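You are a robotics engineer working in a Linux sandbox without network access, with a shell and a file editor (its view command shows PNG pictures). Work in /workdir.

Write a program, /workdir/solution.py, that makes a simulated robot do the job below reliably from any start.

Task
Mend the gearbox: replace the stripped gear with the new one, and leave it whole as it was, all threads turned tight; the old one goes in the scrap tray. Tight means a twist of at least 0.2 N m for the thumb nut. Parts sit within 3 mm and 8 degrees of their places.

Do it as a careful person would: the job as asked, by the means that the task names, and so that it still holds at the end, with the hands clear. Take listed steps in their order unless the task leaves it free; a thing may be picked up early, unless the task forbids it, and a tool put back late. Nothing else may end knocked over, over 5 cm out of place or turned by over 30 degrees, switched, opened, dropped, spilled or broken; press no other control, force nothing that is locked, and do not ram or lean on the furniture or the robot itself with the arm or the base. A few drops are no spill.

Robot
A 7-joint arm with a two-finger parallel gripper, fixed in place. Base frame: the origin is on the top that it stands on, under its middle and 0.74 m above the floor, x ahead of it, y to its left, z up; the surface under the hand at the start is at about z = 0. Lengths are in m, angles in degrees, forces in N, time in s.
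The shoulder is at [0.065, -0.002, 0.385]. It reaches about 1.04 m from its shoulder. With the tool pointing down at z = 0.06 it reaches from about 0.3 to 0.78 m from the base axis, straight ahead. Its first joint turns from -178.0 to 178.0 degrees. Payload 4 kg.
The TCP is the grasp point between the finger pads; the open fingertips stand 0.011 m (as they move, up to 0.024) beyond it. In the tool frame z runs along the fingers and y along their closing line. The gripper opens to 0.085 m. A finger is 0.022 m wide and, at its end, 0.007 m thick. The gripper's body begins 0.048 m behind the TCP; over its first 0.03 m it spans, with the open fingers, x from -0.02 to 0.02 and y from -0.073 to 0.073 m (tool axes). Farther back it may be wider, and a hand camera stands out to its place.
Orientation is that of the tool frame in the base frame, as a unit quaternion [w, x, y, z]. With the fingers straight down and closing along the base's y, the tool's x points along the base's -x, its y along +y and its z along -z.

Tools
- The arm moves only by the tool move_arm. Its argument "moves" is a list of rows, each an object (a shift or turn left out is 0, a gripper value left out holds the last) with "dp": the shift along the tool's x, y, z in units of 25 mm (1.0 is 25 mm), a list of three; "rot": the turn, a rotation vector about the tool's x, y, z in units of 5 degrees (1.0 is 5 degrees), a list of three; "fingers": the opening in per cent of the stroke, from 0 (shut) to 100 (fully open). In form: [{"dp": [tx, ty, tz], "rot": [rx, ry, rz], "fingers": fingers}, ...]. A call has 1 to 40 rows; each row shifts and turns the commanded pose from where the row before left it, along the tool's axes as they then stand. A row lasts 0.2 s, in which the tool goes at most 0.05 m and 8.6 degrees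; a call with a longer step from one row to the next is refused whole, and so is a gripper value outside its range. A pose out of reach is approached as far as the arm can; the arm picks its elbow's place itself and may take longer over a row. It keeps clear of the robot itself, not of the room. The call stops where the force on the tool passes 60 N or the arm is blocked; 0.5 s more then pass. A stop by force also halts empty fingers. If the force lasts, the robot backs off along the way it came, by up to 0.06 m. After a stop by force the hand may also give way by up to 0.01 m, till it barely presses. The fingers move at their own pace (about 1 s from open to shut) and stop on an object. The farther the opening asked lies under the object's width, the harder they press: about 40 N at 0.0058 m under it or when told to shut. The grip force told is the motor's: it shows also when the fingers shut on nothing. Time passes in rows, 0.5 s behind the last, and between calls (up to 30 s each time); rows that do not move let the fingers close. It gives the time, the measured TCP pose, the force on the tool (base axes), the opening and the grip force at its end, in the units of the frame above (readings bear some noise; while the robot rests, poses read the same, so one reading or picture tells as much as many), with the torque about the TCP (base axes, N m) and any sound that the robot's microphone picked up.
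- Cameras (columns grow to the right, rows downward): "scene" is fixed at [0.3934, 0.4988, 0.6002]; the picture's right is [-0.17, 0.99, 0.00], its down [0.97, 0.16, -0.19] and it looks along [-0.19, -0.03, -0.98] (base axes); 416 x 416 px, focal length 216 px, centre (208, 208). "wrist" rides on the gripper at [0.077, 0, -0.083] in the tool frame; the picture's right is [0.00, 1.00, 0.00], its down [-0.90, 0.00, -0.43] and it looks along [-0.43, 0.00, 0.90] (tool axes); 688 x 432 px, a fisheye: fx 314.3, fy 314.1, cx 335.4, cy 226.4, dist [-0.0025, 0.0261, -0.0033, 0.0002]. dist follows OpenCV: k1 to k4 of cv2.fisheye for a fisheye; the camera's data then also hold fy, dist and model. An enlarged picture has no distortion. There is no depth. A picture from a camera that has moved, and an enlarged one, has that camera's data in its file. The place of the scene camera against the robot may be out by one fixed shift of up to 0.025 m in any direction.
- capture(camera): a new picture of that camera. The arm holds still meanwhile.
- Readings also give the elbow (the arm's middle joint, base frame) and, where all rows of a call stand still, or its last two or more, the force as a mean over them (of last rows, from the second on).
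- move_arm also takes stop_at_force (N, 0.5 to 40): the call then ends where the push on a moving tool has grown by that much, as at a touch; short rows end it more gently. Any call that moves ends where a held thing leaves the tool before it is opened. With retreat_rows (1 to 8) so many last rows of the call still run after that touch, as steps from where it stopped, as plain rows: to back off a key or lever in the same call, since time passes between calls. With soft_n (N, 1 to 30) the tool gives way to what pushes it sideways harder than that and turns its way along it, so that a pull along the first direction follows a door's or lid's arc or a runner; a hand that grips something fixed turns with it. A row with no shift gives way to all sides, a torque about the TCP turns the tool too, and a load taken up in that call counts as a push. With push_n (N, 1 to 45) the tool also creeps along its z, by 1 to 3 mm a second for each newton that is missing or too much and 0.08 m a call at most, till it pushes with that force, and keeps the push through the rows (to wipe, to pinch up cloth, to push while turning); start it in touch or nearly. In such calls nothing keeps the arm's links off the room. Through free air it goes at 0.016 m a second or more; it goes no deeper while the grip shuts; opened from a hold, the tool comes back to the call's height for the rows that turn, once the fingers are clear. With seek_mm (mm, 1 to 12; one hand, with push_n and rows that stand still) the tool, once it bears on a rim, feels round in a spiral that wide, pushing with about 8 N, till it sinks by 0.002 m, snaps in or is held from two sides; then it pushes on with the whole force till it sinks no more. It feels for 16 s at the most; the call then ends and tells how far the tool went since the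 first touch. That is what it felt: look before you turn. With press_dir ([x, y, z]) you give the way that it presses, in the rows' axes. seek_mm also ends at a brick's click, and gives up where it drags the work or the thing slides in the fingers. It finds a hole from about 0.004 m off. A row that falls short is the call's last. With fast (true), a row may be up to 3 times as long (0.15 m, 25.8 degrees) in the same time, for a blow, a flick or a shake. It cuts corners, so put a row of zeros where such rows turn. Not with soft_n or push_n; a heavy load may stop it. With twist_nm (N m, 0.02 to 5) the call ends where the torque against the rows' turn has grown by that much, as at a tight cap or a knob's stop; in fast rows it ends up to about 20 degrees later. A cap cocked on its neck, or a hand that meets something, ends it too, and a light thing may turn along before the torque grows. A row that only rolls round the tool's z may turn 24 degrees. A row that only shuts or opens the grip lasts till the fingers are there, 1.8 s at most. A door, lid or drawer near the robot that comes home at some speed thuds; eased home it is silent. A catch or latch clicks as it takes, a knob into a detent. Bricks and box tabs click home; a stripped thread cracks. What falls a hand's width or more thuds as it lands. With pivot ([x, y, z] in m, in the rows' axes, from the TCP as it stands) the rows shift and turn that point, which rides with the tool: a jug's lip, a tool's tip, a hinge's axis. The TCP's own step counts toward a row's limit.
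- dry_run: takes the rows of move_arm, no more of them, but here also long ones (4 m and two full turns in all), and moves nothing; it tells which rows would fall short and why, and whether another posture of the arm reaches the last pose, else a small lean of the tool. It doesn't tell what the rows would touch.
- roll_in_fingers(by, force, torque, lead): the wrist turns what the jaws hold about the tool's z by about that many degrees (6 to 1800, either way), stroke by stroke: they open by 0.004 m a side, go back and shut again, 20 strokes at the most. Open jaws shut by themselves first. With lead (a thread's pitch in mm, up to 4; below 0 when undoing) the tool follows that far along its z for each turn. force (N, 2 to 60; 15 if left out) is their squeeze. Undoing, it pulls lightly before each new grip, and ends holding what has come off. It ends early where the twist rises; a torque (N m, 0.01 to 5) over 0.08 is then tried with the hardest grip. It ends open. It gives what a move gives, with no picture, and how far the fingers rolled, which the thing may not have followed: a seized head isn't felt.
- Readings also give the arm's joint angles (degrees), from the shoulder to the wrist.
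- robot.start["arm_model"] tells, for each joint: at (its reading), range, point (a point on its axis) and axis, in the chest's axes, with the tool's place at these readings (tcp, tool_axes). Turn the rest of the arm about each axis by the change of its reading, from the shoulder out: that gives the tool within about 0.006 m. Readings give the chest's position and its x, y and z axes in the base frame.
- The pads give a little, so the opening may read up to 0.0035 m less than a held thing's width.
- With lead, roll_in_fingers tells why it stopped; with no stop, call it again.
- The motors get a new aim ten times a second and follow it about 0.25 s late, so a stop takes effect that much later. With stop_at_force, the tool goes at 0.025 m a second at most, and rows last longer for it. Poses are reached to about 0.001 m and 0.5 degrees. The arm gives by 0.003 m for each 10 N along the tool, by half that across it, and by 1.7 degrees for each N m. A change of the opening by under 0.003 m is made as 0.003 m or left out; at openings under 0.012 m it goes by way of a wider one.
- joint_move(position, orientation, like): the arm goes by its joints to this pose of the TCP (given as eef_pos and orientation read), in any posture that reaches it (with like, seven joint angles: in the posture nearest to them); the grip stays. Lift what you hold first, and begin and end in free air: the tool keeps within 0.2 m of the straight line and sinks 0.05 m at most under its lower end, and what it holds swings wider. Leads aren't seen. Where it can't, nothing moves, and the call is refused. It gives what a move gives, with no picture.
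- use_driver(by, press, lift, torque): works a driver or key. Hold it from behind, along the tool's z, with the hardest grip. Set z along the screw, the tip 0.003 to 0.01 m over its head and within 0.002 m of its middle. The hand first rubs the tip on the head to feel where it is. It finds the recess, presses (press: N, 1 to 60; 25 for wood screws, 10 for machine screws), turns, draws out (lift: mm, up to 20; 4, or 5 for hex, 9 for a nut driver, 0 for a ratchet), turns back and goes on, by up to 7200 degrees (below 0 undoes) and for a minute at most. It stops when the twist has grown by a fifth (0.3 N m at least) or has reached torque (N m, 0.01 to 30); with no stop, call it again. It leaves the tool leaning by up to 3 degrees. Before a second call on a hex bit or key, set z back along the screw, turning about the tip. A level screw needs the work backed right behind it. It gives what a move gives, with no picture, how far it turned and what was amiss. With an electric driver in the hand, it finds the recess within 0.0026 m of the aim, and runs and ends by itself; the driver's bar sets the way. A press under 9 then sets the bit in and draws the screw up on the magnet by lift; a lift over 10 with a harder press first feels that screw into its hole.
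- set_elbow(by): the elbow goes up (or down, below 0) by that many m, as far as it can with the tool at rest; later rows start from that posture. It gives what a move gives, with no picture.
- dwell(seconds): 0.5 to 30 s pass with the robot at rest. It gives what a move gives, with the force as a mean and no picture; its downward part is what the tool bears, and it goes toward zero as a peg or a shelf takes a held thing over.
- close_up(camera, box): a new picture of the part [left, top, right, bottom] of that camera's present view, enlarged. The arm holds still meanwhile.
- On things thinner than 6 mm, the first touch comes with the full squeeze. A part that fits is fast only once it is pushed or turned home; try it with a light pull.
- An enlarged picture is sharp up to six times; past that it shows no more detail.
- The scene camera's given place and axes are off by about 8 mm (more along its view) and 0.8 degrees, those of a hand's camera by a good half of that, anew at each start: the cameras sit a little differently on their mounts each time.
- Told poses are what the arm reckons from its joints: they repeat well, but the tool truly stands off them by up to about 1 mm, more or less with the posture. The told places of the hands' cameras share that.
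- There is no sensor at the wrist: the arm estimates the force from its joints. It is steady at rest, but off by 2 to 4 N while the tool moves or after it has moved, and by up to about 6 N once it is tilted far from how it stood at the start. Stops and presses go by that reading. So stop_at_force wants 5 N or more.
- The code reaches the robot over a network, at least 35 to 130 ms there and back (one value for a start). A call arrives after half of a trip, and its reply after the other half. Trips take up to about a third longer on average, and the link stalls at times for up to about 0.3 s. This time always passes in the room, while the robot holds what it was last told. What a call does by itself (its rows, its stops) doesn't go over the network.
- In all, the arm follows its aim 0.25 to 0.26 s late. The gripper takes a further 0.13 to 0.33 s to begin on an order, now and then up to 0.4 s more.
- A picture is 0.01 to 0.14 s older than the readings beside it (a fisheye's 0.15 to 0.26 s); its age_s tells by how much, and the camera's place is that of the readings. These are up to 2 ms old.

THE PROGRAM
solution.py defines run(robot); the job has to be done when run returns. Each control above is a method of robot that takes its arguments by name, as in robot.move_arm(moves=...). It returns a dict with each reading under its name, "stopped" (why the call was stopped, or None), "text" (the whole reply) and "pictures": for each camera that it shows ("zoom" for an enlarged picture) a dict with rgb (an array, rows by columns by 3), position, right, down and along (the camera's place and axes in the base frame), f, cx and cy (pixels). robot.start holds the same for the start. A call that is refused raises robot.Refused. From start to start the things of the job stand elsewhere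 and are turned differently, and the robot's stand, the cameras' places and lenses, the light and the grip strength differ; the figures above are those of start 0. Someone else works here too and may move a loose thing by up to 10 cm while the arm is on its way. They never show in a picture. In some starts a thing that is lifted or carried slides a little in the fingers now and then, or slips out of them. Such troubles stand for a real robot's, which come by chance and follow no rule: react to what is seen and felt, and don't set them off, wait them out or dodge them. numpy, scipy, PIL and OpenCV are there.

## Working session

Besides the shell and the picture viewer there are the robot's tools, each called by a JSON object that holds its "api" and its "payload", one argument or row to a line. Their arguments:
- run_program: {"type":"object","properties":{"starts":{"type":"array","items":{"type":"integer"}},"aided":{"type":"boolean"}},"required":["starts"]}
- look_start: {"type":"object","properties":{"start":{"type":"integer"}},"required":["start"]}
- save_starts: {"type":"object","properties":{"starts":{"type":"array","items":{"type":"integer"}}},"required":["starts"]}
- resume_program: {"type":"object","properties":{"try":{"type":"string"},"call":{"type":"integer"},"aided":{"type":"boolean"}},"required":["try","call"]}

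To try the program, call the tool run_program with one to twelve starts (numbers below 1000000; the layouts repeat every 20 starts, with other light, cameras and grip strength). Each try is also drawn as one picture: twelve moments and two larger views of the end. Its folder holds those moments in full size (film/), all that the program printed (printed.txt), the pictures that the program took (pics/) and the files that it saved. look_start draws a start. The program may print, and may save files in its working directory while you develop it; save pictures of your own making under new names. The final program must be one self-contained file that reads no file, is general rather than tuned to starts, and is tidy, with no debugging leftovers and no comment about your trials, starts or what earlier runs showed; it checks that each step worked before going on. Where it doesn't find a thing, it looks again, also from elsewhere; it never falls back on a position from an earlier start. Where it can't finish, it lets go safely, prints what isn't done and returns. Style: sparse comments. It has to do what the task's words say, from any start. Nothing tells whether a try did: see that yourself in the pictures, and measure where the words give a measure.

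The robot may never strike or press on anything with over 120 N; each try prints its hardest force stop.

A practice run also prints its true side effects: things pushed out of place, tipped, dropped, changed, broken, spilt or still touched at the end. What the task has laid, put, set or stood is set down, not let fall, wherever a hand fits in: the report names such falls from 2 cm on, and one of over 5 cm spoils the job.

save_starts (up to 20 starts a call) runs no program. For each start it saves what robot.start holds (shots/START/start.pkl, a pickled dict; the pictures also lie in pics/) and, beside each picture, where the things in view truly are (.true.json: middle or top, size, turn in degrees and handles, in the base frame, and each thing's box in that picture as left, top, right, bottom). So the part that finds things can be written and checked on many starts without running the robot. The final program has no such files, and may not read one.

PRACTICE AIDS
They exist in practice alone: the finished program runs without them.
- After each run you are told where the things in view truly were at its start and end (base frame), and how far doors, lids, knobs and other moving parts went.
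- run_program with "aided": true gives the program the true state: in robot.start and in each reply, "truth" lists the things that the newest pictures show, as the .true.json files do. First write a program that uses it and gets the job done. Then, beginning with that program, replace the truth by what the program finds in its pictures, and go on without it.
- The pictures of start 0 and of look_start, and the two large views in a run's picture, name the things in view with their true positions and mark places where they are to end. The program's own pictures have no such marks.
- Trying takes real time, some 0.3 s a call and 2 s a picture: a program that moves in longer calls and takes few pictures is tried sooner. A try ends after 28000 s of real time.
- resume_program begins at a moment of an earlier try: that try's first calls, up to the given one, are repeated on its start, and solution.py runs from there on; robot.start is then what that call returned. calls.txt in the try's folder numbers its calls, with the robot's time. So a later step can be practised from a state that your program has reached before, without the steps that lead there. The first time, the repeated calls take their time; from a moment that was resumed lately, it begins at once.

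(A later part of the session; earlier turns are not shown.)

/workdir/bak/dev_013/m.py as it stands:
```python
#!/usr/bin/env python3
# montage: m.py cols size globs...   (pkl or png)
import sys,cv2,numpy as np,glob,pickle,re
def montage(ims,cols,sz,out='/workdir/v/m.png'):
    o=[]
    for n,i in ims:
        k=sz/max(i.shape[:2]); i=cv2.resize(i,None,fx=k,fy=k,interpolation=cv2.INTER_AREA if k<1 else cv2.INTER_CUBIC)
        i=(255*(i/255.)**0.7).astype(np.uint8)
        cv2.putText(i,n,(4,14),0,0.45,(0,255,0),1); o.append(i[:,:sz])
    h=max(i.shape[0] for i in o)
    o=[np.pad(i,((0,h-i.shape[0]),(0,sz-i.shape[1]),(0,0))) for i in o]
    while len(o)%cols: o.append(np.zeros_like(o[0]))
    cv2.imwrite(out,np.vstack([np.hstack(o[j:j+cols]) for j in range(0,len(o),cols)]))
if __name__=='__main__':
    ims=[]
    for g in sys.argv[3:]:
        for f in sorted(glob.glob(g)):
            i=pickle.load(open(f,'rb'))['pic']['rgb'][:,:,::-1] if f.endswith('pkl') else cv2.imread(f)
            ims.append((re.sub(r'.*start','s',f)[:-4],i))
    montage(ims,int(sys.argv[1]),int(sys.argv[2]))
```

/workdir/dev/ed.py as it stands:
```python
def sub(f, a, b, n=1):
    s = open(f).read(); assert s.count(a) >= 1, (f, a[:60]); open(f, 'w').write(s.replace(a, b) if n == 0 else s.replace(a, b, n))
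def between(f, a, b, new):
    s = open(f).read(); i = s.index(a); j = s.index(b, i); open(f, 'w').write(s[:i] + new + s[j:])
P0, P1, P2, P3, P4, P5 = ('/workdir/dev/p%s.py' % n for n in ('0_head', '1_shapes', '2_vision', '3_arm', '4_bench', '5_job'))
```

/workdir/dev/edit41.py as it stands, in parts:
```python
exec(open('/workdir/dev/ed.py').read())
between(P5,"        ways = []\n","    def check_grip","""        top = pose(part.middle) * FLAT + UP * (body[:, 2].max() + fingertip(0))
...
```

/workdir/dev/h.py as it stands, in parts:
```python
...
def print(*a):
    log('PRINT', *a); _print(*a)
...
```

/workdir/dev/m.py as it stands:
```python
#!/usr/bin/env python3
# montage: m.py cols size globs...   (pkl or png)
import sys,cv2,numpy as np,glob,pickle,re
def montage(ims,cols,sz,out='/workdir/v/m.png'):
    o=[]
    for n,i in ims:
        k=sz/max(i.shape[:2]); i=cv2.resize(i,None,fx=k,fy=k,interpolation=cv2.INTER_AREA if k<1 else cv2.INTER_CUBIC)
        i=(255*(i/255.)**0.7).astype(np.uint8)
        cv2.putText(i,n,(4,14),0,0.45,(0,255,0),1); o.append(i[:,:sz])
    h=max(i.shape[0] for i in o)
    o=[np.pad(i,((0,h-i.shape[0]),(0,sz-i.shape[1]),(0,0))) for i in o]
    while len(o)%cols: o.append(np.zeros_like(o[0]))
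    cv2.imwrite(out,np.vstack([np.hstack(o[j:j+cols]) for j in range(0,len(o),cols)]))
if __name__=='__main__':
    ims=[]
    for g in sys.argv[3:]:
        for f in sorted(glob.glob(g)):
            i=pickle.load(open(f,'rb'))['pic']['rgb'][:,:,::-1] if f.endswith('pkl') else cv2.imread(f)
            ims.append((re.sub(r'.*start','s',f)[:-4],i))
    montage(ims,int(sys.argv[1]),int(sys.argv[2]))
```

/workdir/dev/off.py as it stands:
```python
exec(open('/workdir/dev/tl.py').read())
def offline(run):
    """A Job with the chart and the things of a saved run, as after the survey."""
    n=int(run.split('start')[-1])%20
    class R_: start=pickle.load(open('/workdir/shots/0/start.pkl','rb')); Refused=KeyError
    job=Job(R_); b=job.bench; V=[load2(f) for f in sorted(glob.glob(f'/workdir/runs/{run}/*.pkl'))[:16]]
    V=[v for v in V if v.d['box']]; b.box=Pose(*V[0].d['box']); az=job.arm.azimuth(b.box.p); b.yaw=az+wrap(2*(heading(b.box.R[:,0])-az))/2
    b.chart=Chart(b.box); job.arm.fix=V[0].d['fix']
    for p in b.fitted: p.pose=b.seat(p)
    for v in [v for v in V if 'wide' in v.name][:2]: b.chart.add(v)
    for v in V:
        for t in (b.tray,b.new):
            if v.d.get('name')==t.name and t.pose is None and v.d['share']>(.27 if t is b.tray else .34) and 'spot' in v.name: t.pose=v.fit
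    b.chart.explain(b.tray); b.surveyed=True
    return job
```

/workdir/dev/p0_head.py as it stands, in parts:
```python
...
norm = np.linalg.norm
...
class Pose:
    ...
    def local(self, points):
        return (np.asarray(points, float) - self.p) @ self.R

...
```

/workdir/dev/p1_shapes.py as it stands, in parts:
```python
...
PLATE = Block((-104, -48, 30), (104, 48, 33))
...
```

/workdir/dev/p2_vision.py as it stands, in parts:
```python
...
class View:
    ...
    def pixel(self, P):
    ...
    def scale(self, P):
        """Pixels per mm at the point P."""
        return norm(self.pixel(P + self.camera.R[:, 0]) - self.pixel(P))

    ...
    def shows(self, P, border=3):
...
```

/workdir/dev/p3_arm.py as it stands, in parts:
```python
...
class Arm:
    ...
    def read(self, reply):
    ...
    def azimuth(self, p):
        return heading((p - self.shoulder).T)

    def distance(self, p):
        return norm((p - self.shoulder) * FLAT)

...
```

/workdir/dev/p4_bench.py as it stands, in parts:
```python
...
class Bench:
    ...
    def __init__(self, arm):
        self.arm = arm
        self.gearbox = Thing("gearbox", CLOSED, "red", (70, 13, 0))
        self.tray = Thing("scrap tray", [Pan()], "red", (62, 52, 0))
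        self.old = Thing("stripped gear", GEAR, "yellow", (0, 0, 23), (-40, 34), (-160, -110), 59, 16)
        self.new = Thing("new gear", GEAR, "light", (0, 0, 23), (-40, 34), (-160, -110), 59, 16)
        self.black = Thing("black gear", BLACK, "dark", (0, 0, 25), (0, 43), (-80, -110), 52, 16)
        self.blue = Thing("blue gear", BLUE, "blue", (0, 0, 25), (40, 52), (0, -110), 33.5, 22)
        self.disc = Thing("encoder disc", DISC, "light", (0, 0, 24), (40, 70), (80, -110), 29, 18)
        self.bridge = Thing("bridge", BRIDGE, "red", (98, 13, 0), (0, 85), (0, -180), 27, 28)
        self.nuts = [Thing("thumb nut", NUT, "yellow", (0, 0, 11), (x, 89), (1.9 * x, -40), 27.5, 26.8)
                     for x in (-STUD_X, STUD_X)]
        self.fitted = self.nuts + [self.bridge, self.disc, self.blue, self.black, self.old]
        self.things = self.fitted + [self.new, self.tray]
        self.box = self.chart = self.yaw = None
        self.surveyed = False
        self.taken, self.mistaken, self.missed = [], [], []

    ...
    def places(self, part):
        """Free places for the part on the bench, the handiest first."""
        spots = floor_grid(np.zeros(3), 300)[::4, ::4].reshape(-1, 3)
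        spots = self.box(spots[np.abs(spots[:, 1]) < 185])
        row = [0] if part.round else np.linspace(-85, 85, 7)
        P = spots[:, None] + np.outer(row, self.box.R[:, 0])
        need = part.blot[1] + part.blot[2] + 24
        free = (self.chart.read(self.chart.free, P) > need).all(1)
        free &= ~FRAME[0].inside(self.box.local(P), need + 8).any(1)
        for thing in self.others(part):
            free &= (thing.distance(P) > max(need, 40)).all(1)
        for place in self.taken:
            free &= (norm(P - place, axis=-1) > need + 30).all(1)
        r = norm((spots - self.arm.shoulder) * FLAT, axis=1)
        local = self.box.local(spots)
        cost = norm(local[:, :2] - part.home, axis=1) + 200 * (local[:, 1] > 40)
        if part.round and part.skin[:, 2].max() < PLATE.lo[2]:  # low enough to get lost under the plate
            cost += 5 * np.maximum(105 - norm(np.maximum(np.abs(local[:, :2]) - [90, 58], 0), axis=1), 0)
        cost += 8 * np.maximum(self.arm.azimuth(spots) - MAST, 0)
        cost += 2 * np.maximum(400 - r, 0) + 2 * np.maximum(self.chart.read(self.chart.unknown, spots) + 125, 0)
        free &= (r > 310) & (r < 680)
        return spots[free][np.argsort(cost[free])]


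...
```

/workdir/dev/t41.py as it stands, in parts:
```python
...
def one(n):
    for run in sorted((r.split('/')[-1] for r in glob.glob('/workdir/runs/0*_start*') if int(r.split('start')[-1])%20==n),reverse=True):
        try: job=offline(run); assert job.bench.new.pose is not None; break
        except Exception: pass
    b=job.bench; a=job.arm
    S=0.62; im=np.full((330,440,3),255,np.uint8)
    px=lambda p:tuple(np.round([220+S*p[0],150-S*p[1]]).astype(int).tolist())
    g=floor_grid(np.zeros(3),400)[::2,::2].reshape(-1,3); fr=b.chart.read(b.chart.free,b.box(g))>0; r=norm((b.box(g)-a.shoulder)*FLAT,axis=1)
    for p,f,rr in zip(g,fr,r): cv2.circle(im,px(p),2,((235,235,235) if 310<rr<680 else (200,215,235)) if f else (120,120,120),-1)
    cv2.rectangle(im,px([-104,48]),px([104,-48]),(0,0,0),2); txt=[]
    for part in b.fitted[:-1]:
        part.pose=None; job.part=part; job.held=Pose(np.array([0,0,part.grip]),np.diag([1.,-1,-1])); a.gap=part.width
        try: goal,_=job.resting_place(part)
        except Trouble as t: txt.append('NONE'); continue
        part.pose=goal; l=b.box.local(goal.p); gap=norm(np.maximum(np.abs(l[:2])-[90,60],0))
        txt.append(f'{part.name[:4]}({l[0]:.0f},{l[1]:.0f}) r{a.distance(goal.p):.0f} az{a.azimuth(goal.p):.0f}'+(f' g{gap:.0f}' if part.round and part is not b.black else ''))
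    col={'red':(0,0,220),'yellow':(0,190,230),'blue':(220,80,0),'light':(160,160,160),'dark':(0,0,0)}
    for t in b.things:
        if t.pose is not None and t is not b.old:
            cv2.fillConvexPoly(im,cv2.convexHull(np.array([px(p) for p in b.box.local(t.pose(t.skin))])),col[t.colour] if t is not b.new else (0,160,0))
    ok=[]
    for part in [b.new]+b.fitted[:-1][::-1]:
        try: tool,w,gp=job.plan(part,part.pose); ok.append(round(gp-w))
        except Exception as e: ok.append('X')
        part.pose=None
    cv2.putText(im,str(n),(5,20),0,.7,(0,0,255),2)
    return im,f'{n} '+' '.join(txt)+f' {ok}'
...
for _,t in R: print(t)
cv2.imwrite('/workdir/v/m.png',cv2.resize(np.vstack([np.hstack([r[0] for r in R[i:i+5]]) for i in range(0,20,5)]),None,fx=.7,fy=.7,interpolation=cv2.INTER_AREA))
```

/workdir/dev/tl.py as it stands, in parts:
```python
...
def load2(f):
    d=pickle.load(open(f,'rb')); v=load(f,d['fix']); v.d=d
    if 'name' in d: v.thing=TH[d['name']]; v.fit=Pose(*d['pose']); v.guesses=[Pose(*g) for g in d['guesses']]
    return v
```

View /workdir/v/m.png

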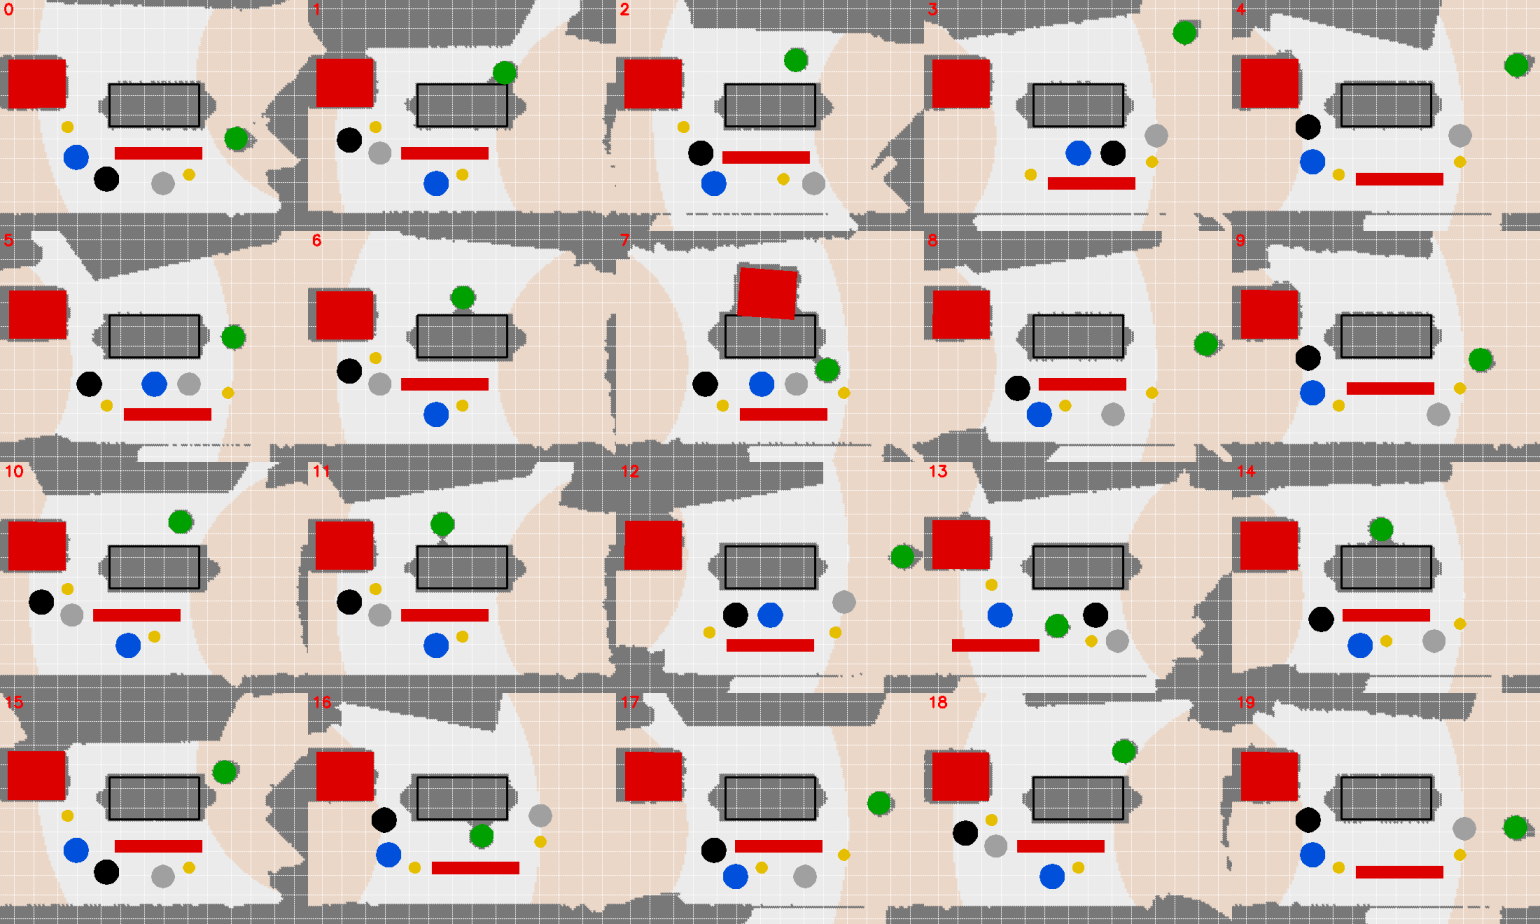

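```bash
cd /workdir && python3 - <<'EOF'
exec(open('/workdir/dev/tl.py').read())
best=[]
for f in glob.glob('runs/033_start552/*wide*.pkl')+glob.glob('runs/030_start3007/*wide*.pkl')+glob.glob('runs/030_start3012/*spot*.pkl')+glob.glob('runs/033_start552/*spot*.pkl'):
    v=load2(f)
    if not v.d['box']: continue
    box=Pose(*v.d['box']); e=box.local(v.camera.p)
    if v.shows(box([[0,-48,10],[100,-48,10],[-100,-48,10]])).sum()>=2: best.append((-e[1]/e[2],f,v.scale(box.p)))
best.sort(reverse=True); print(best[:3]); ims=[]
for _,f,s in [best[0]]+[b for b in best if b[2]>1.5][:2]:
    v=load2(f); box=Pose(*v.d['box']); uv=v.pixel(box(np.array(list(product((-135,135),(-70,50),(0,60))))))
    lo=np.maximum(uv.min(0),0).astype(int); hi=uv.max(0).astype(int); im=v.rgb[lo[1]:hi[1],lo[0]:hi[0],::-1]; k=500/max(im.shape[:2])
    im=(255*(cv2.resize(im,None,fx=k,fy=k,interpolation=cv2.INTER_CUBIC)/255.)**.6).astype(np.uint8); c=np.zeros((500,500,3),np.uint8); c[:im.shape[0],:im.shape[1]]=im[:500,:500]; ims.append(c)
cv2.imwrite('v/m.png',np.hstack(ims))
EOF
```

```text
[(np.float64(0.4278739582361259), 'runs/030_start3012/132_spot_bridge.pkl', np.float64(2.09677945825473)), (np.float64(0.42787343206062234), 'runs/030_start3012/130_spot_bridge.pkl', np.float64(2.365669027579031)), (np.float64(0.42620143596076715), 'runs/030_start3012/092_spot_bridge.pkl', np.float64(2.0890415270492326))]
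```

View /workdir/v/m.png

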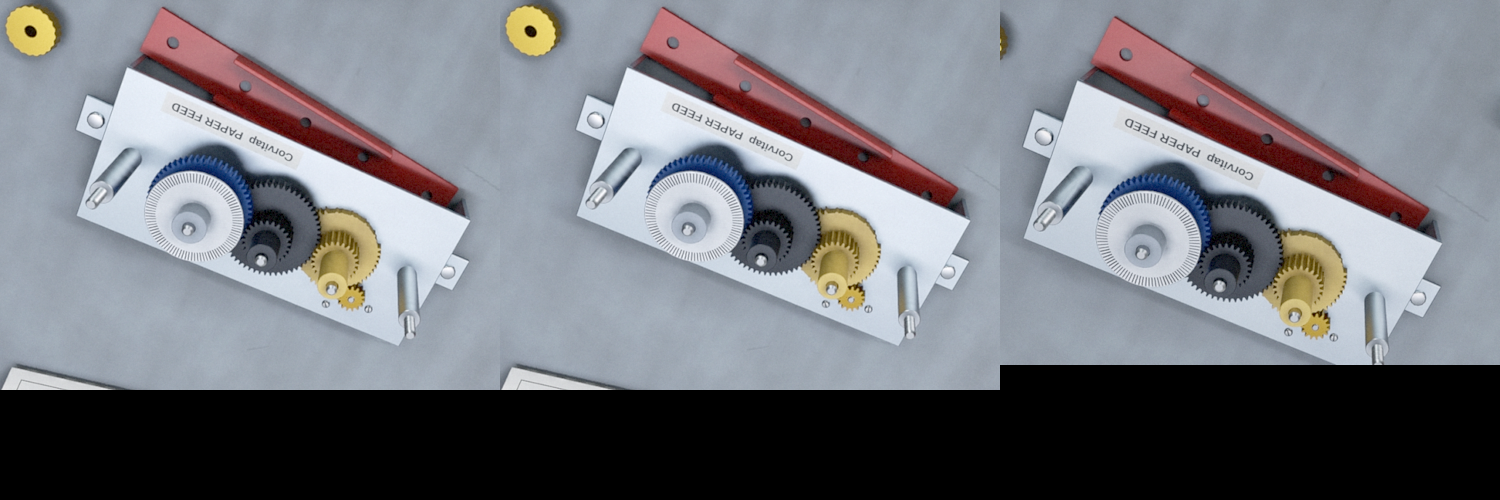

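```bash
cd /workdir && python3 - <<'EOF'
exec(open('/workdir/dev/ed.py').read())
sub(P4,"""            cost += 5 * np.maximum(105 - norm(np.maximum(np.abs(local[:, :2]) - [90, 58], 0), axis=1), 0)
""","""            gap = np.maximum(np.abs(local[:, :2]) - [PLATE.hi[0] - part.radius, PLATE.hi[1] + 10], 0)
            cost += 12 * np.maximum(100 - norm(gap, axis=1), 0)
""")
sub(P4,"(0, 43), (-80, -110), 52, 16)","(0, 43), (0, -110), 52, 16)")
sub(P4,"(40, 52), (0, -110), 33.5, 22)","(40, 52), (-150, -130), 33.5, 22)")
sub(P4,"(40, 70), (80, -110), 29, 18)","(40, 70), (150, -130), 29, 18)")
s=open('dev/t41.py').read().replace("-[90,60],0))","-[104-part.radius,58],0))").replace("f'{part.name[:4]}({l[0]:.0f},{l[1]:.0f}) r{a.distance(goal.p):.0f} az{a.azimuth(goal.p):.0f}'","f'{part.name[:3]} r{a.distance(goal.p):.0f}'+(f' az{a.azimuth(goal.p):.0f}' if a.azimuth(goal.p)>78 else '')").replace("fx=.7,fy=.7","fx=.55,fy=.55")
open('dev/t41.py','w').write(s)
EOF
python3 dev/t41.py | sed 's/\[24, 24, 24, 24, 24, 24, 24\]//'
```

```text
0 thu r607 g102 thu r399 az80 g102 bri r436 enc r338 az85 g117 blu r598 g106 bla r477 
1 thu r580 g102 thu r397 g102 bri r430 enc r331 g112 blu r580 g131 bla r460 
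2 thu r599 g102 thu r400 g102 bri r426 enc r351 g123 blu r577 g112 bla r463 
3 thu r399 g104 thu r680 g101 bri r540 enc r680 g103 blu r343 g106 bla r501 
4 thu r311 g102 thu r673 g103 bri r519 enc r671 g148 blu r357 g105 bla r671 
5 thu r508 g102 thu r680 g101 bri r461 enc r644 g111 blu r405 g127 bla r570 
6 thu r582 g102 thu r400 g102 bri r432 enc r334 g112 blu r582 g131 bla r463 
7 thu r508 g102 thu r672 g109 bri r461 enc r628 g120 blu r405 g127 bla r678 
8 thu r479 g102 thu r680 g101 bri r511 enc r656 g125 blu r355 g105 bla r541 
9 thu r311 g102 thu r672 g103 bri r503 enc r638 g124 blu r355 g105 bla r679 
10 thu r583 g102 thu r401 g102 bri r433 enc r336 g112 blu r584 g131 bla r464 
11 thu r581 g102 thu r399 g102 bri r431 enc r334 g112 blu r582 g131 bla r462 
12 thu r479 g102 thu r679 g102 bri r529 enc r655 g129 blu r385 g105 bla r542 
13 thu r598 g102 thu r397 g102 bri r614 enc r348 g123 blu r572 g100 bla r652 
14 thu r499 g102 thu r672 g103 bri r532 enc r660 g142 blu r356 g105 bla r562 
15 thu r607 g102 thu r399 az80 g102 bri r435 enc r311 az82 g104 blu r597 g106 bla r477 
16 thu r311 g102 thu r680 g101 bri r507 enc r680 g103 blu r354 g105 bla r678 
17 thu r488 g102 thu r671 g103 bri r521 enc r637 g124 blu r355 g105 bla r551 
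18 thu r582 g102 thu r400 g102 bri r433 enc r335 g112 blu r583 g131 bla r463 
19 thu r311 g102 thu r672 g103 bri r519 enc r670 g148 blu r356 g105 bla r670 
```

View /workdir/v/m.png

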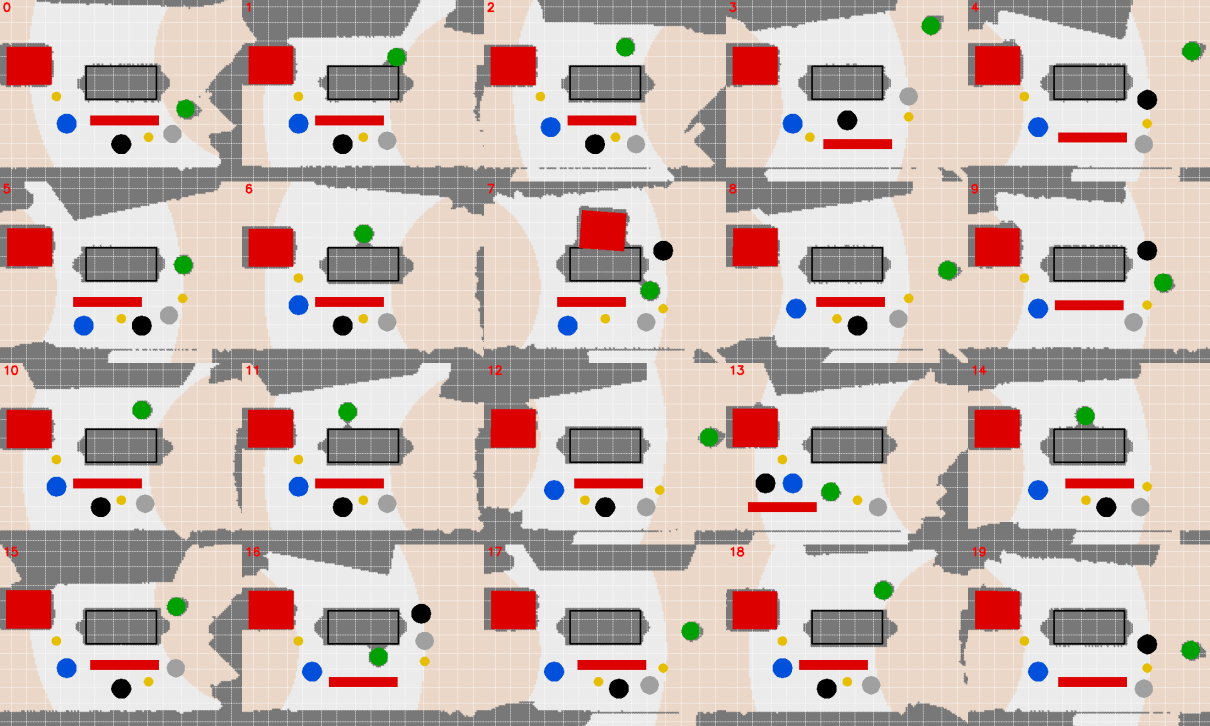

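```bash
cd /workdir && python3 - <<'EOF'
exec(open('/workdir/dev/ed.py').read())
sub(P4,"cost = norm(local[:, :2] - part.home, axis=1) + 200","cost = 0.4 * norm(local[:, :2] - part.home, axis=1) + 200")
EOF
python3 dev/t41.py | sed 's/\[24, 24, 24, 24, 24, 24, 24\]//'; sed -n '/def places/,/^def calibrate/p' dev/p4_bench.py
```

```text
0 thu r607 g102 thu r399 az80 g102 bri r436 enc r598 g104 blu r657 g159 bla r460 
1 thu r580 g102 thu r560 g103 bri r401 enc r620 g165 blu r669 g206 bla r528 
2 thu r599 g102 thu r400 g102 bri r426 enc r463 g122 blu r577 g112 bla r643 
3 thu r399 g104 thu r680 g101 bri r540 enc r680 g103 blu r343 g106 bla r501 
4 thu r519 g102 thu r673 g103 bri r473 enc r628 g111 blu r465 g122 bla r671 
5 thu r508 g102 thu r680 g101 bri r461 enc r644 g111 blu r570 g122 bla r453 
6 thu r582 g102 thu r562 g103 bri r403 enc r622 g165 blu r671 g206 bla r531 
7 thu r508 g102 thu r672 g109 bri r461 enc r628 g120 blu r454 g122 bla r678 
8 thu r488 g102 thu r680 g101 bri r521 enc r656 g125 blu r551 g122 bla r669 
9 thu r401 g104 thu r672 g103 bri r513 enc r660 g142 blu r344 g106 bla r679 
10 thu r583 g102 thu r564 g103 bri r404 enc r623 g165 blu r672 g206 bla r533 
11 thu r581 g102 thu r562 g103 bri r403 enc r622 g165 blu r670 g206 bla r531 
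12 thu r479 g102 thu r679 g102 bri r529 enc r655 g129 blu r398 g105 bla r542 
13 thu r598 g102 thu r400 g112 bri r614 enc r582 g106 blu r662 g183 bla r375 
14 thu r499 g102 thu r672 g103 bri r532 enc r660 g142 blu r562 g122 bla r670 
15 thu r607 g102 thu r607 g103 bri r448 enc r661 g162 blu r610 g144 bla r380 az86 
16 thu r400 g104 thu r680 g101 bri r390 enc r680 g103 blu r460 g112 bla r621 
17 thu r488 g102 thu r671 g103 bri r521 enc r637 g124 blu r551 g122 bla r670 
18 thu r582 g102 thu r563 g103 bri r404 enc r623 g165 blu r671 g206 bla r532 
19 thu r519 g102 thu r672 g103 bri r472 enc r627 g111 blu r680 g106 bla r678 
    def places(self, part):
        """Free places for the part on the bench, the handiest first."""
        spots = floor_grid(np.zeros(3), 300)[::4, ::4].reshape(-1, 3)
        spots = self.box(spots[np.abs(spots[:, 1]) < 185])
        row = [0] if part.round else np.linspace(-85, 85, 7)
        P = spots[:, None] + np.outer(row, self.box.R[:, 0])
        need = part.blot[1] + part.blot[2] + 24
        free = (self.chart.read(self.chart.free, P) > need).all(1)
        free &= ~FRAME[0].inside(self.box.local(P), need + 8).any(1)
        for thing in self.others(part):
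            free &= (thing.distance(P) > max(need, 40)).all(1)
        for place in self.taken:
            free &= (norm(P - place, axis=-1) > need + 30).all(1)
        r = norm((spots - self.arm.shoulder) * FLAT, axis=1)
        local = self.box.local(spots)
        cost = 0.4 * norm(local[:, :2] - part.home, axis=1) + 200 * (local[:, 1] > 40)
        if part.round and part.skin[:, 2].max() < PLATE.lo[2]:  # low enough to get lost under the plate
            gap = np.maximum(np.abs(local[:, :2]) - [PLATE.hi[0] - part.radius, PLATE.hi[1] + 10], 0)
            cost += 12 * np.maximum(100 - norm(gap, axis=1), 0)
        cost += 8 * np.maximum(self.arm.azimuth(spots) - MAST, 0)
        cost += 2 * np.maximum(400 - r, 0) + 2 * np.maximum(self.chart.read(self.chart.unknown, spots) + 125, 0)
        free &= (r > 310) & (r < 680)
        return spots[free][np.argsort(cost[free])]


def calibrate(views, box, nut):
```

View /workdir/v/m.png

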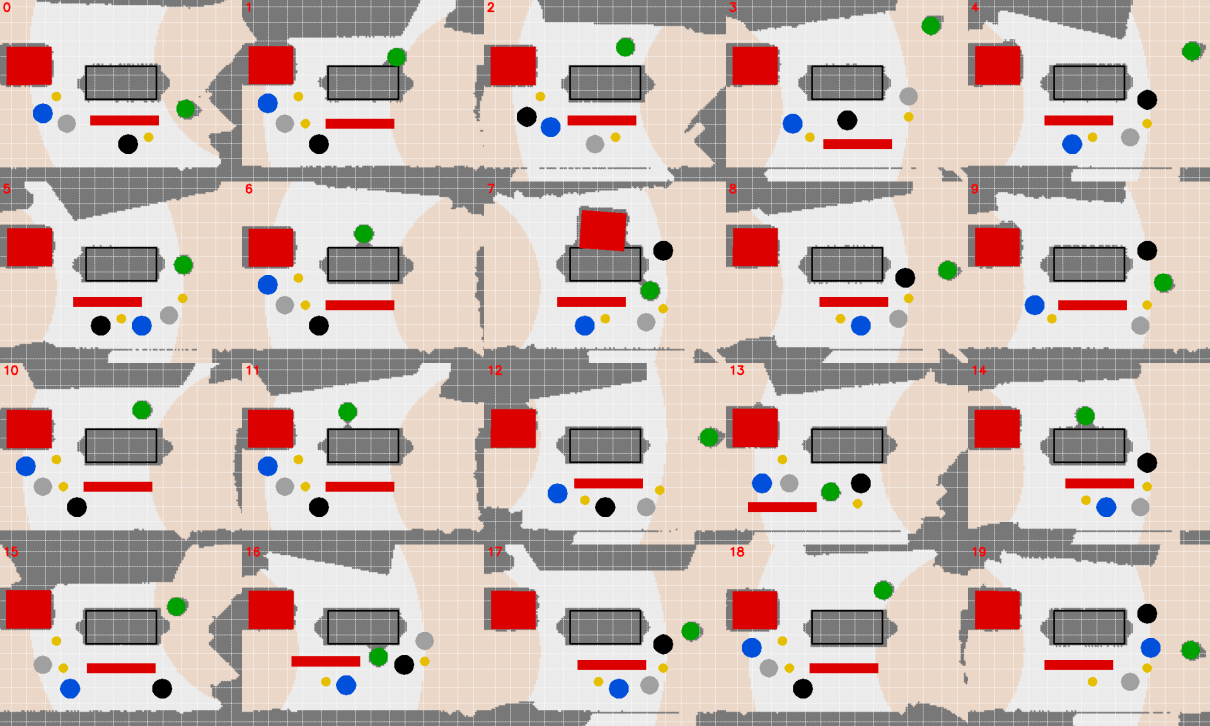

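```bash
cd /workdir && cat dev/mk.sh && dev/mk.sh h.py && wc -l solution.py dev/p*.py && python -c "import ast;ast.parse(open('solution.py').read())" && ls runs | tail -5
```

```text
#!/bin/bash
# mk.sh [extra files]: build solution.py from the parts
cd /workdir/dev; cat p0_head.py p1_shapes.py p2_vision.py p3_arm.py p4_bench.py p5_job.py "$@" > ../solution.py; python3 -m py_compile ../solution.py && wc -l ../solution.py
1633 ../solution.py
  1633 solution.py
   101 dev/p0_head.py
   228 dev/p1_shapes.py
   289 dev/p2_vision.py
   174 dev/p3_arm.py
   262 dev/p4_bench.py
   515 dev/p5_job.py
  3202 total
032_start518
033_start512
033_start532
033_start552
033_start572
```

```bash
cd /workdir && cat dev/p4_bench.py
```

```text
# ---------------------------------------------------------------- bench

MATCH = 0.27
SURVEY_HEIGHT = 370.0


class Bench:
    """What is known of the things on the bench, and the looking that keeps it so."""

    def __init__(self, arm):
        self.arm = arm
        self.gearbox = Thing("gearbox", CLOSED, "red", (70, 13, 0))
        self.tray = Thing("scrap tray", [Pan()], "red", (62, 52, 0))
        self.old = Thing("stripped gear", GEAR, "yellow", (0, 0, 23), (-40, 34), (-160, -110), 59, 16)
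        self.new = Thing("new gear", GEAR, "light", (0, 0, 23), (-40, 34), (-160, -110), 59, 16)
        self.black = Thing("black gear", BLACK, "dark", (0, 0, 25), (0, 43), (0, -110), 52, 16)
        self.blue = Thing("blue gear", BLUE, "blue", (0, 0, 25), (40, 52), (-150, -130), 33.5, 22)
        self.disc = Thing("encoder disc", DISC, "light", (0, 0, 24), (40, 70), (150, -130), 29, 18)
        self.bridge = Thing("bridge", BRIDGE, "red", (98, 13, 0), (0, 85), (0, -180), 27, 28)
        self.nuts = [Thing("thumb nut", NUT, "yellow", (0, 0, 11), (x, 89), (1.9 * x, -40), 27.5, 26.8)
                     for x in (-STUD_X, STUD_X)]
        self.fitted = self.nuts + [self.bridge, self.disc, self.blue, self.black, self.old]
        self.things = self.fitted + [self.new, self.tray]
        self.box = self.chart = self.yaw = None
        self.surveyed = False
        self.taken, self.mistaken, self.missed = [], [], []

    def seat(self, part):
        return self.box @ standing([part.seat[0], 0, part.seat[1]])

    def yaws(self, limit):
        return about(self.yaw, range(0, limit, 15))

    def others(self, thing):
        return [t for t in self.things if t is not thing and t.pose is not None]

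    def bodies(self, thing):
        return [(FRAME, self.box)] * bool(self.box) + [(t.solids, t.pose) for t in self.others(thing)]

    def touches(self, P, part, margin):
        return any(within(solids, pose.local(P), margin).any() for solids, pose in self.bodies(part))

    def first_views(self):
        arm = self.arm
        azimuth = min(arm.azimuth(arm.pose.p), MAST)
        for r, yaw, lean in ((340, 0, 10), (340, 50, 15), (340, -50, 15), (420, 0, 28), (340, 90, 20), (340, -90, 20)):
            yield Pose(arm.shoulder * FLAT + toward(azimuth) * r + UP * SURVEY_HEIGHT, hand(azimuth + yaw, lean))

    def views(self, centre, near=None):
        """Tool poses that overlook the bench round the centre; the first suits the point near best."""
        azimuth, r = self.arm.azimuth(centre), max(self.arm.distance(centre), 420)
        over = standing(self.arm.shoulder * FLAT + toward(azimuth) * r + UP * SURVEY_HEIGHT, azimuth)
        leans = (22, 0) if near is not None and over.local(near)[0] > 60 else (0, 22)
        return [Pose(over([0, y, 0]), hand(azimuth + yaw, lean)) for y, yaw, lean in
                ((0, 0, leans[0]), (0, 0, leans[1]), (120, -40, 15), (-120, 40, 15), (120, 60, 0), (-120, -60, 0))]

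    def overlook(self, pose):
        self.arm.travel(pose, 200 if self.box else 280, gap=85)
        self.arm.raise_elbow()
        view = self.arm.picture()
        if self.chart:
            self.chart.add(view)
        return view

    def over_box(self, view, point, margin):
        return bool(self.box) and PLATE.inside(self.box.local(view.on_level(view.pixel(point), 33)), margin)

    def covered(self, thing, point):
        return thing is not self.tray and any(t.distance(point) < 5 for t in self.others(thing))

    def guesses(self, thing, view, point, yaw=0.0):
        """The poses that the thing may have if it shows at this point of the view."""
        if thing is self.gearbox:
            return [Pose(point * FLAT, R) for R in thing.stances(yaw, False)]
        fallen = self.surveyed and thing is not self.tray
        turns = thing.stances(yaw, fallen) + (thing.stances(yaw + 90, False) if thing is self.tray else [])
        levels = [0, 33, 60, 88] if fallen and self.over_box(view, point, 25) else [0]
        levels += [t.pose(t.skin)[:, 2].max() for t in self.others(thing)
                   if fallen and t.pose.p[2] < 25 and t.distance(point) < 0]
        return [thing.resting(view.on_level(view.pixel(point), z + min(thing.middle[2], 12)) * FLAT + UP * z, R)
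                for z in levels for R in turns] + [self.seat(thing)] * fallen

    def on_bench(self, thing, point):
        if thing in (self.gearbox, self.tray):
            return True
        return abs(self.box.local(point)[1]) < 300 and self.chart.read(self.chart.unknown, point)[0] < 8

    def likely(self, thing, pose):
        """Whether the thing would stay in this pose: at rest on the bench, propped on something or lying on it."""
        low = pose.p[2] - thing.depth(pose.R)
        if low < -8 or any(norm(pose.p - at.p) < 7 and pose.R[:, 2] @ at.R[:, 2] > 0.95 for at in self.missed):
            return False
        if low < 6 and min(abs(tilt_of(pose.R) - rest) for rest in thing.rests) < 10:
            return True
        P = pose(np.vstack([thing.skin, thing.body]))
        P = P[np.any([within(solids, at.local(P), 5) for solids, at in self.bodies(thing)] + [P[:, 2] < -8], 0)]
        return len(P) > 0 and (low < 6 or norm((P.mean(0) - pose(thing.middle)) * FLAT) < 0.6 * thing.radius)

    def plausible(self, thing, view, pose, share):
        """Whether a match can be this thing: of its colour, outside the others, and not a lookalike behind it."""
        if thing is self.gearbox:
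            return share > MATCH
        body, overlap = pose(thing.body), 0.6 if thing is self.bridge else 0.25  # it may lie half under the plate
        if any(within(solids, at.local(body), -1.5).mean() > overlap for solids, at in self.bodies(thing)):
            return False
        alike = [view.pixel(t.pose(t.body)) for t in self.others(thing) if t.colour == thing.colour]
        behind = alike and (KDTree(np.vstack(alike)).query(view.pixel(body))[0] < 3 * view.scale(pose.p)).mean() > 0.5
        doubtful = behind and thing.round or not self.likely(thing, pose)
        need = 0.52 if doubtful else {self.tray: MATCH, self.bridge: 0.42}.get(thing, 0.34)
        if view.ranges is not None and view.shows(body).mean() < 0.4:
            return False
        return share > need and off_colour(view, thing, pose) < 0.25 and self.on_bench(thing, pose.p)

    def spot(self, thing, view, near):
        """Looks for the thing in this view, enlarging the likely places one by one."""
        level, radius = (92, 5000) if thing is self.gearbox else (10, 500)
        found = [(norm((point - near) * FLAT) / radius - score, point, yaw, self.over_box(view, point, 8))
                 for score, point, yaw in blots(view, thing, level)
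                 if self.on_bench(thing, point) and all(norm((p - point) * FLAT) > 15 for p in self.mistaken)]
        found = sorted(found, key=lambda blot: blot[0] + blot[3] + 0.7 * self.covered(thing, blot[1]))[:5]
        if self.surveyed and thing is not self.tray and norm((self.seat(thing).p - near) * FLAT) < 60:
            found.insert(2, (0, self.seat(thing)(thing.middle), self.yaw, True))
        for _, point, yaw, crowded in found:
            if crowded and (thing is self.tray or not self.surveyed):
                continue
            reach = 30 if thing in (self.tray, self.black) else 20
            close = self.arm.zoom(point, thing.radius + reach + 5)
            if self.surveyed:
                close.screen(self.bodies(thing), point)
            rise = 8 if crowded or not self.box else 4 if self.surveyed else 2
            tilt = 1 if thing in (self.gearbox, self.tray) else 8
            pose, share = recognise(close, thing, self.guesses(thing, view, point, yaw), reach, 1.0,
                                    [8, 8, rise, tilt, tilt, 3], partial(self.likely, thing))
            if self.plausible(thing, close, pose, share):
                thing.pose = thing.raised(pose)
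                if thing is self.tray:
                    self.chart.explain(thing)
                return True
        return False

    def search(self, thing, near, views=None):
        thing.pose = None
        for pose in views or self.views(self.box.p, near):
            if self.spot(thing, self.overlook(pose), near):
                return
        self.mistaken.clear()
        raise Trouble(f"the {thing.name} is not to be seen")

    def confirm(self, thing, reach=12, in_the_way=(), fallen=False):
        """Looks closely where the thing should be, from where the hand is, and mends its pose."""
        pose, middle = thing.pose, thing.pose(thing.middle)
        close = self.arm.zoom(middle, thing.radius + reach + 3)
        close.blocks += in_the_way
        guesses = [Pose(pose.p, turn(UP, a) @ pose.R) for a in about(0, [0] if thing.round else [0, 2, 4])]
        if fallen:
            close.screen(self.bodies(thing), middle)
            guesses += [thing.resting(middle * FLAT + UP * thing.level(pose), R)
                        for R in thing.stances(heading(pose.R[:, 0]), True)]
        tilt = 1 if thing is self.tray else 5
        pose, share = recognise(close, thing, guesses, reach, 0.8, [5, 5, 3, tilt, tilt, 3],
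                                partial(self.likely, thing))
        seen = share > MATCH and off_colour(close, thing, pose) < 0.3
        thing.pose = thing.raised(Pose(pose.p, trued(trued(pose.R, UP, 4), -UP, 8))) if seen else None
        return seen

    def find_gearbox(self):
        arm, gearbox = self.arm, self.gearbox
        self.search(gearbox, arm.pose.p, self.first_views())
        self.search(gearbox, gearbox.pose.p, self.views(gearbox.pose.p))
        centre, azimuth = gearbox.pose.p * FLAT, arm.azimuth(gearbox.pose.p)
        self.yaw = azimuth + wrap(2 * (heading(gearbox.pose.R[:, 0]) - azimuth)) / 2
        views = []
        for yaw, z in ((0, 200), (-100, 190), (100, 190), (0, 170)):
            arm.go(Pose(centre + UP * z, hand(self.yaw + yaw)), rest=2)
            views.insert(0, arm.zoom(centre + UP * 95, 130))
        arm.fix, box = calibrate(views, standing(centre, self.yaw), self.nuts[0])
        wheel = np.array([[-40 + 21 * np.cos(a), 21 * np.sin(a) * side, 41] for a in np.linspace(1, 2.1, 8)
                          for side in (-1, 1)])
        ends = [box, box @ standing(np.zeros(3), 180)]
        self.box = max(ends, key=lambda end: sum(
            (view.sample(view.log, view.pixel(end(wheel))[None]) @ [1, 0, -1]).sum() for view in views))
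        self.chart = Chart(self.box)
        for part in self.fitted:
            part.pose = self.seat(part)

    def survey(self):
        for n, pose in enumerate(self.views(self.box.p)):
            view = self.overlook(pose)
            missing = [t for t in (self.tray, self.new) if t.pose is None and not self.spot(t, view, self.box.p)]
            if n and not missing:
                self.surveyed = True
                return
        raise Trouble(f"the {missing[0].name} is not to be seen")

    def clear(self, tool, gap, part, margin, above):
        """Whether the hand comes down to this pose, by way of the one above, without meeting anything but the part."""
        P = tool(hand_points(gap))
        behind = P[(self.box.local(P)[:, 1] > 0) & (P[:, 2] < 280)]
        way = above.p - tool.p
        if P[:, 2].min() < 0.5 or any((behind[:, 2] + s[2] < 2.2 * (
                self.chart.read(self.chart.unknown, behind + s) + 3 * margin)).any() for s in (0 * way, way)):
            return False
        P = np.vstack([P + shift for shift in (0 * way, way / 3, way * 2 / 3, way, way + 30 * UP)])
        return not self.touches(P[P[:, 2] < 115], part, margin)

    def places(self, part):
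        """Free places for the part on the bench, the handiest first."""
        spots = floor_grid(np.zeros(3), 300)[::4, ::4].reshape(-1, 3)
        spots = self.box(spots[np.abs(spots[:, 1]) < 185])
        row = [0] if part.round else np.linspace(-85, 85, 7)
        P = spots[:, None] + np.outer(row, self.box.R[:, 0])
        need = part.blot[1] + part.blot[2] + 24
        free = (self.chart.read(self.chart.free, P) > need).all(1)
        free &= ~FRAME[0].inside(self.box.local(P), need + 8).any(1)
        for thing in self.others(part):
            free &= (thing.distance(P) > max(need, 40)).all(1)
        for place in self.taken:
            free &= (norm(P - place, axis=-1) > need + 30).all(1)
        r = norm((spots - self.arm.shoulder) * FLAT, axis=1)
        local = self.box.local(spots)
        cost = 0.4 * norm(local[:, :2] - part.home, axis=1) + 200 * (local[:, 1] > 40)
        if part.round and part.skin[:, 2].max() < PLATE.lo[2]:  # low enough to get lost under the plate
            gap = np.maximum(np.abs(local[:, :2]) - [PLATE.hi[0] - part.radius, PLATE.hi[1] + 10], 0)
            cost += 12 * np.maximum(100 - norm(gap, axis=1), 0)
        cost += 8 * np.maximum(self.arm.azimuth(spots) - MAST, 0)
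        cost += 2 * np.maximum(400 - r, 0) + 2 * np.maximum(self.chart.read(self.chart.unknown, spots) + 125, 0)
        free &= (r > 310) & (r < 680)
        return spots[free][np.argsort(cost[free])]


def calibrate(views, box, nut):
    """The camera's true place on the hand and the gearbox's pose, from views all round it."""
    marks = []
    for view in views:
        for x in (-STUD_X, STUD_X):
            guess = box @ standing([x, 0, nut.seat[1]])
            if view.shows(guess(nut.middle)[None], 25)[0]:
                pose, share = recognise(view, nut, [guess], 18, 0.6, [5, 5, 8, 1, 1, 1])
                if share > MATCH:
                    marks.append((view, [x, 0, nut.seat[1] + 17], view.pixel(pose([0, 0, 17]))))
    if len(marks) < len(views) + 1:
        raise Trouble("the gearbox's nuts are not clear to see")

    def place(x):
        slips = np.r_[0, 0, 0, x[9:]].reshape(-1, 3)
        for view, slip in zip(views, slips):
            view.set_fix(x[:6] + np.r_[slip, 0, 0, 0])
        return box @ standing([x[6], x[7], 0], x[8])

    def misses(x):
        pose = place(x)
        miss = [(view.pixel(pose(P)) - uv) / view.scale(pose(P)) for view, P, uv in marks]
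        return np.r_[np.ravel(miss) / 0.3, x / sigma]

    sigma = np.r_[5, 5, 6, 0.5, 0.5, 0.5, 20, 20, 10, [0.4] * 3 * (len(views) - 1)]
    rough = least_squares(misses, np.zeros(len(sigma)), loss="soft_l1").x
    x, share, _ = refine(views, CLOSED, place, sigma, start=rough)
    if share < MATCH:
        raise Trouble("the gearbox doesn't look as it should")
    return x[:6], place(x)
```

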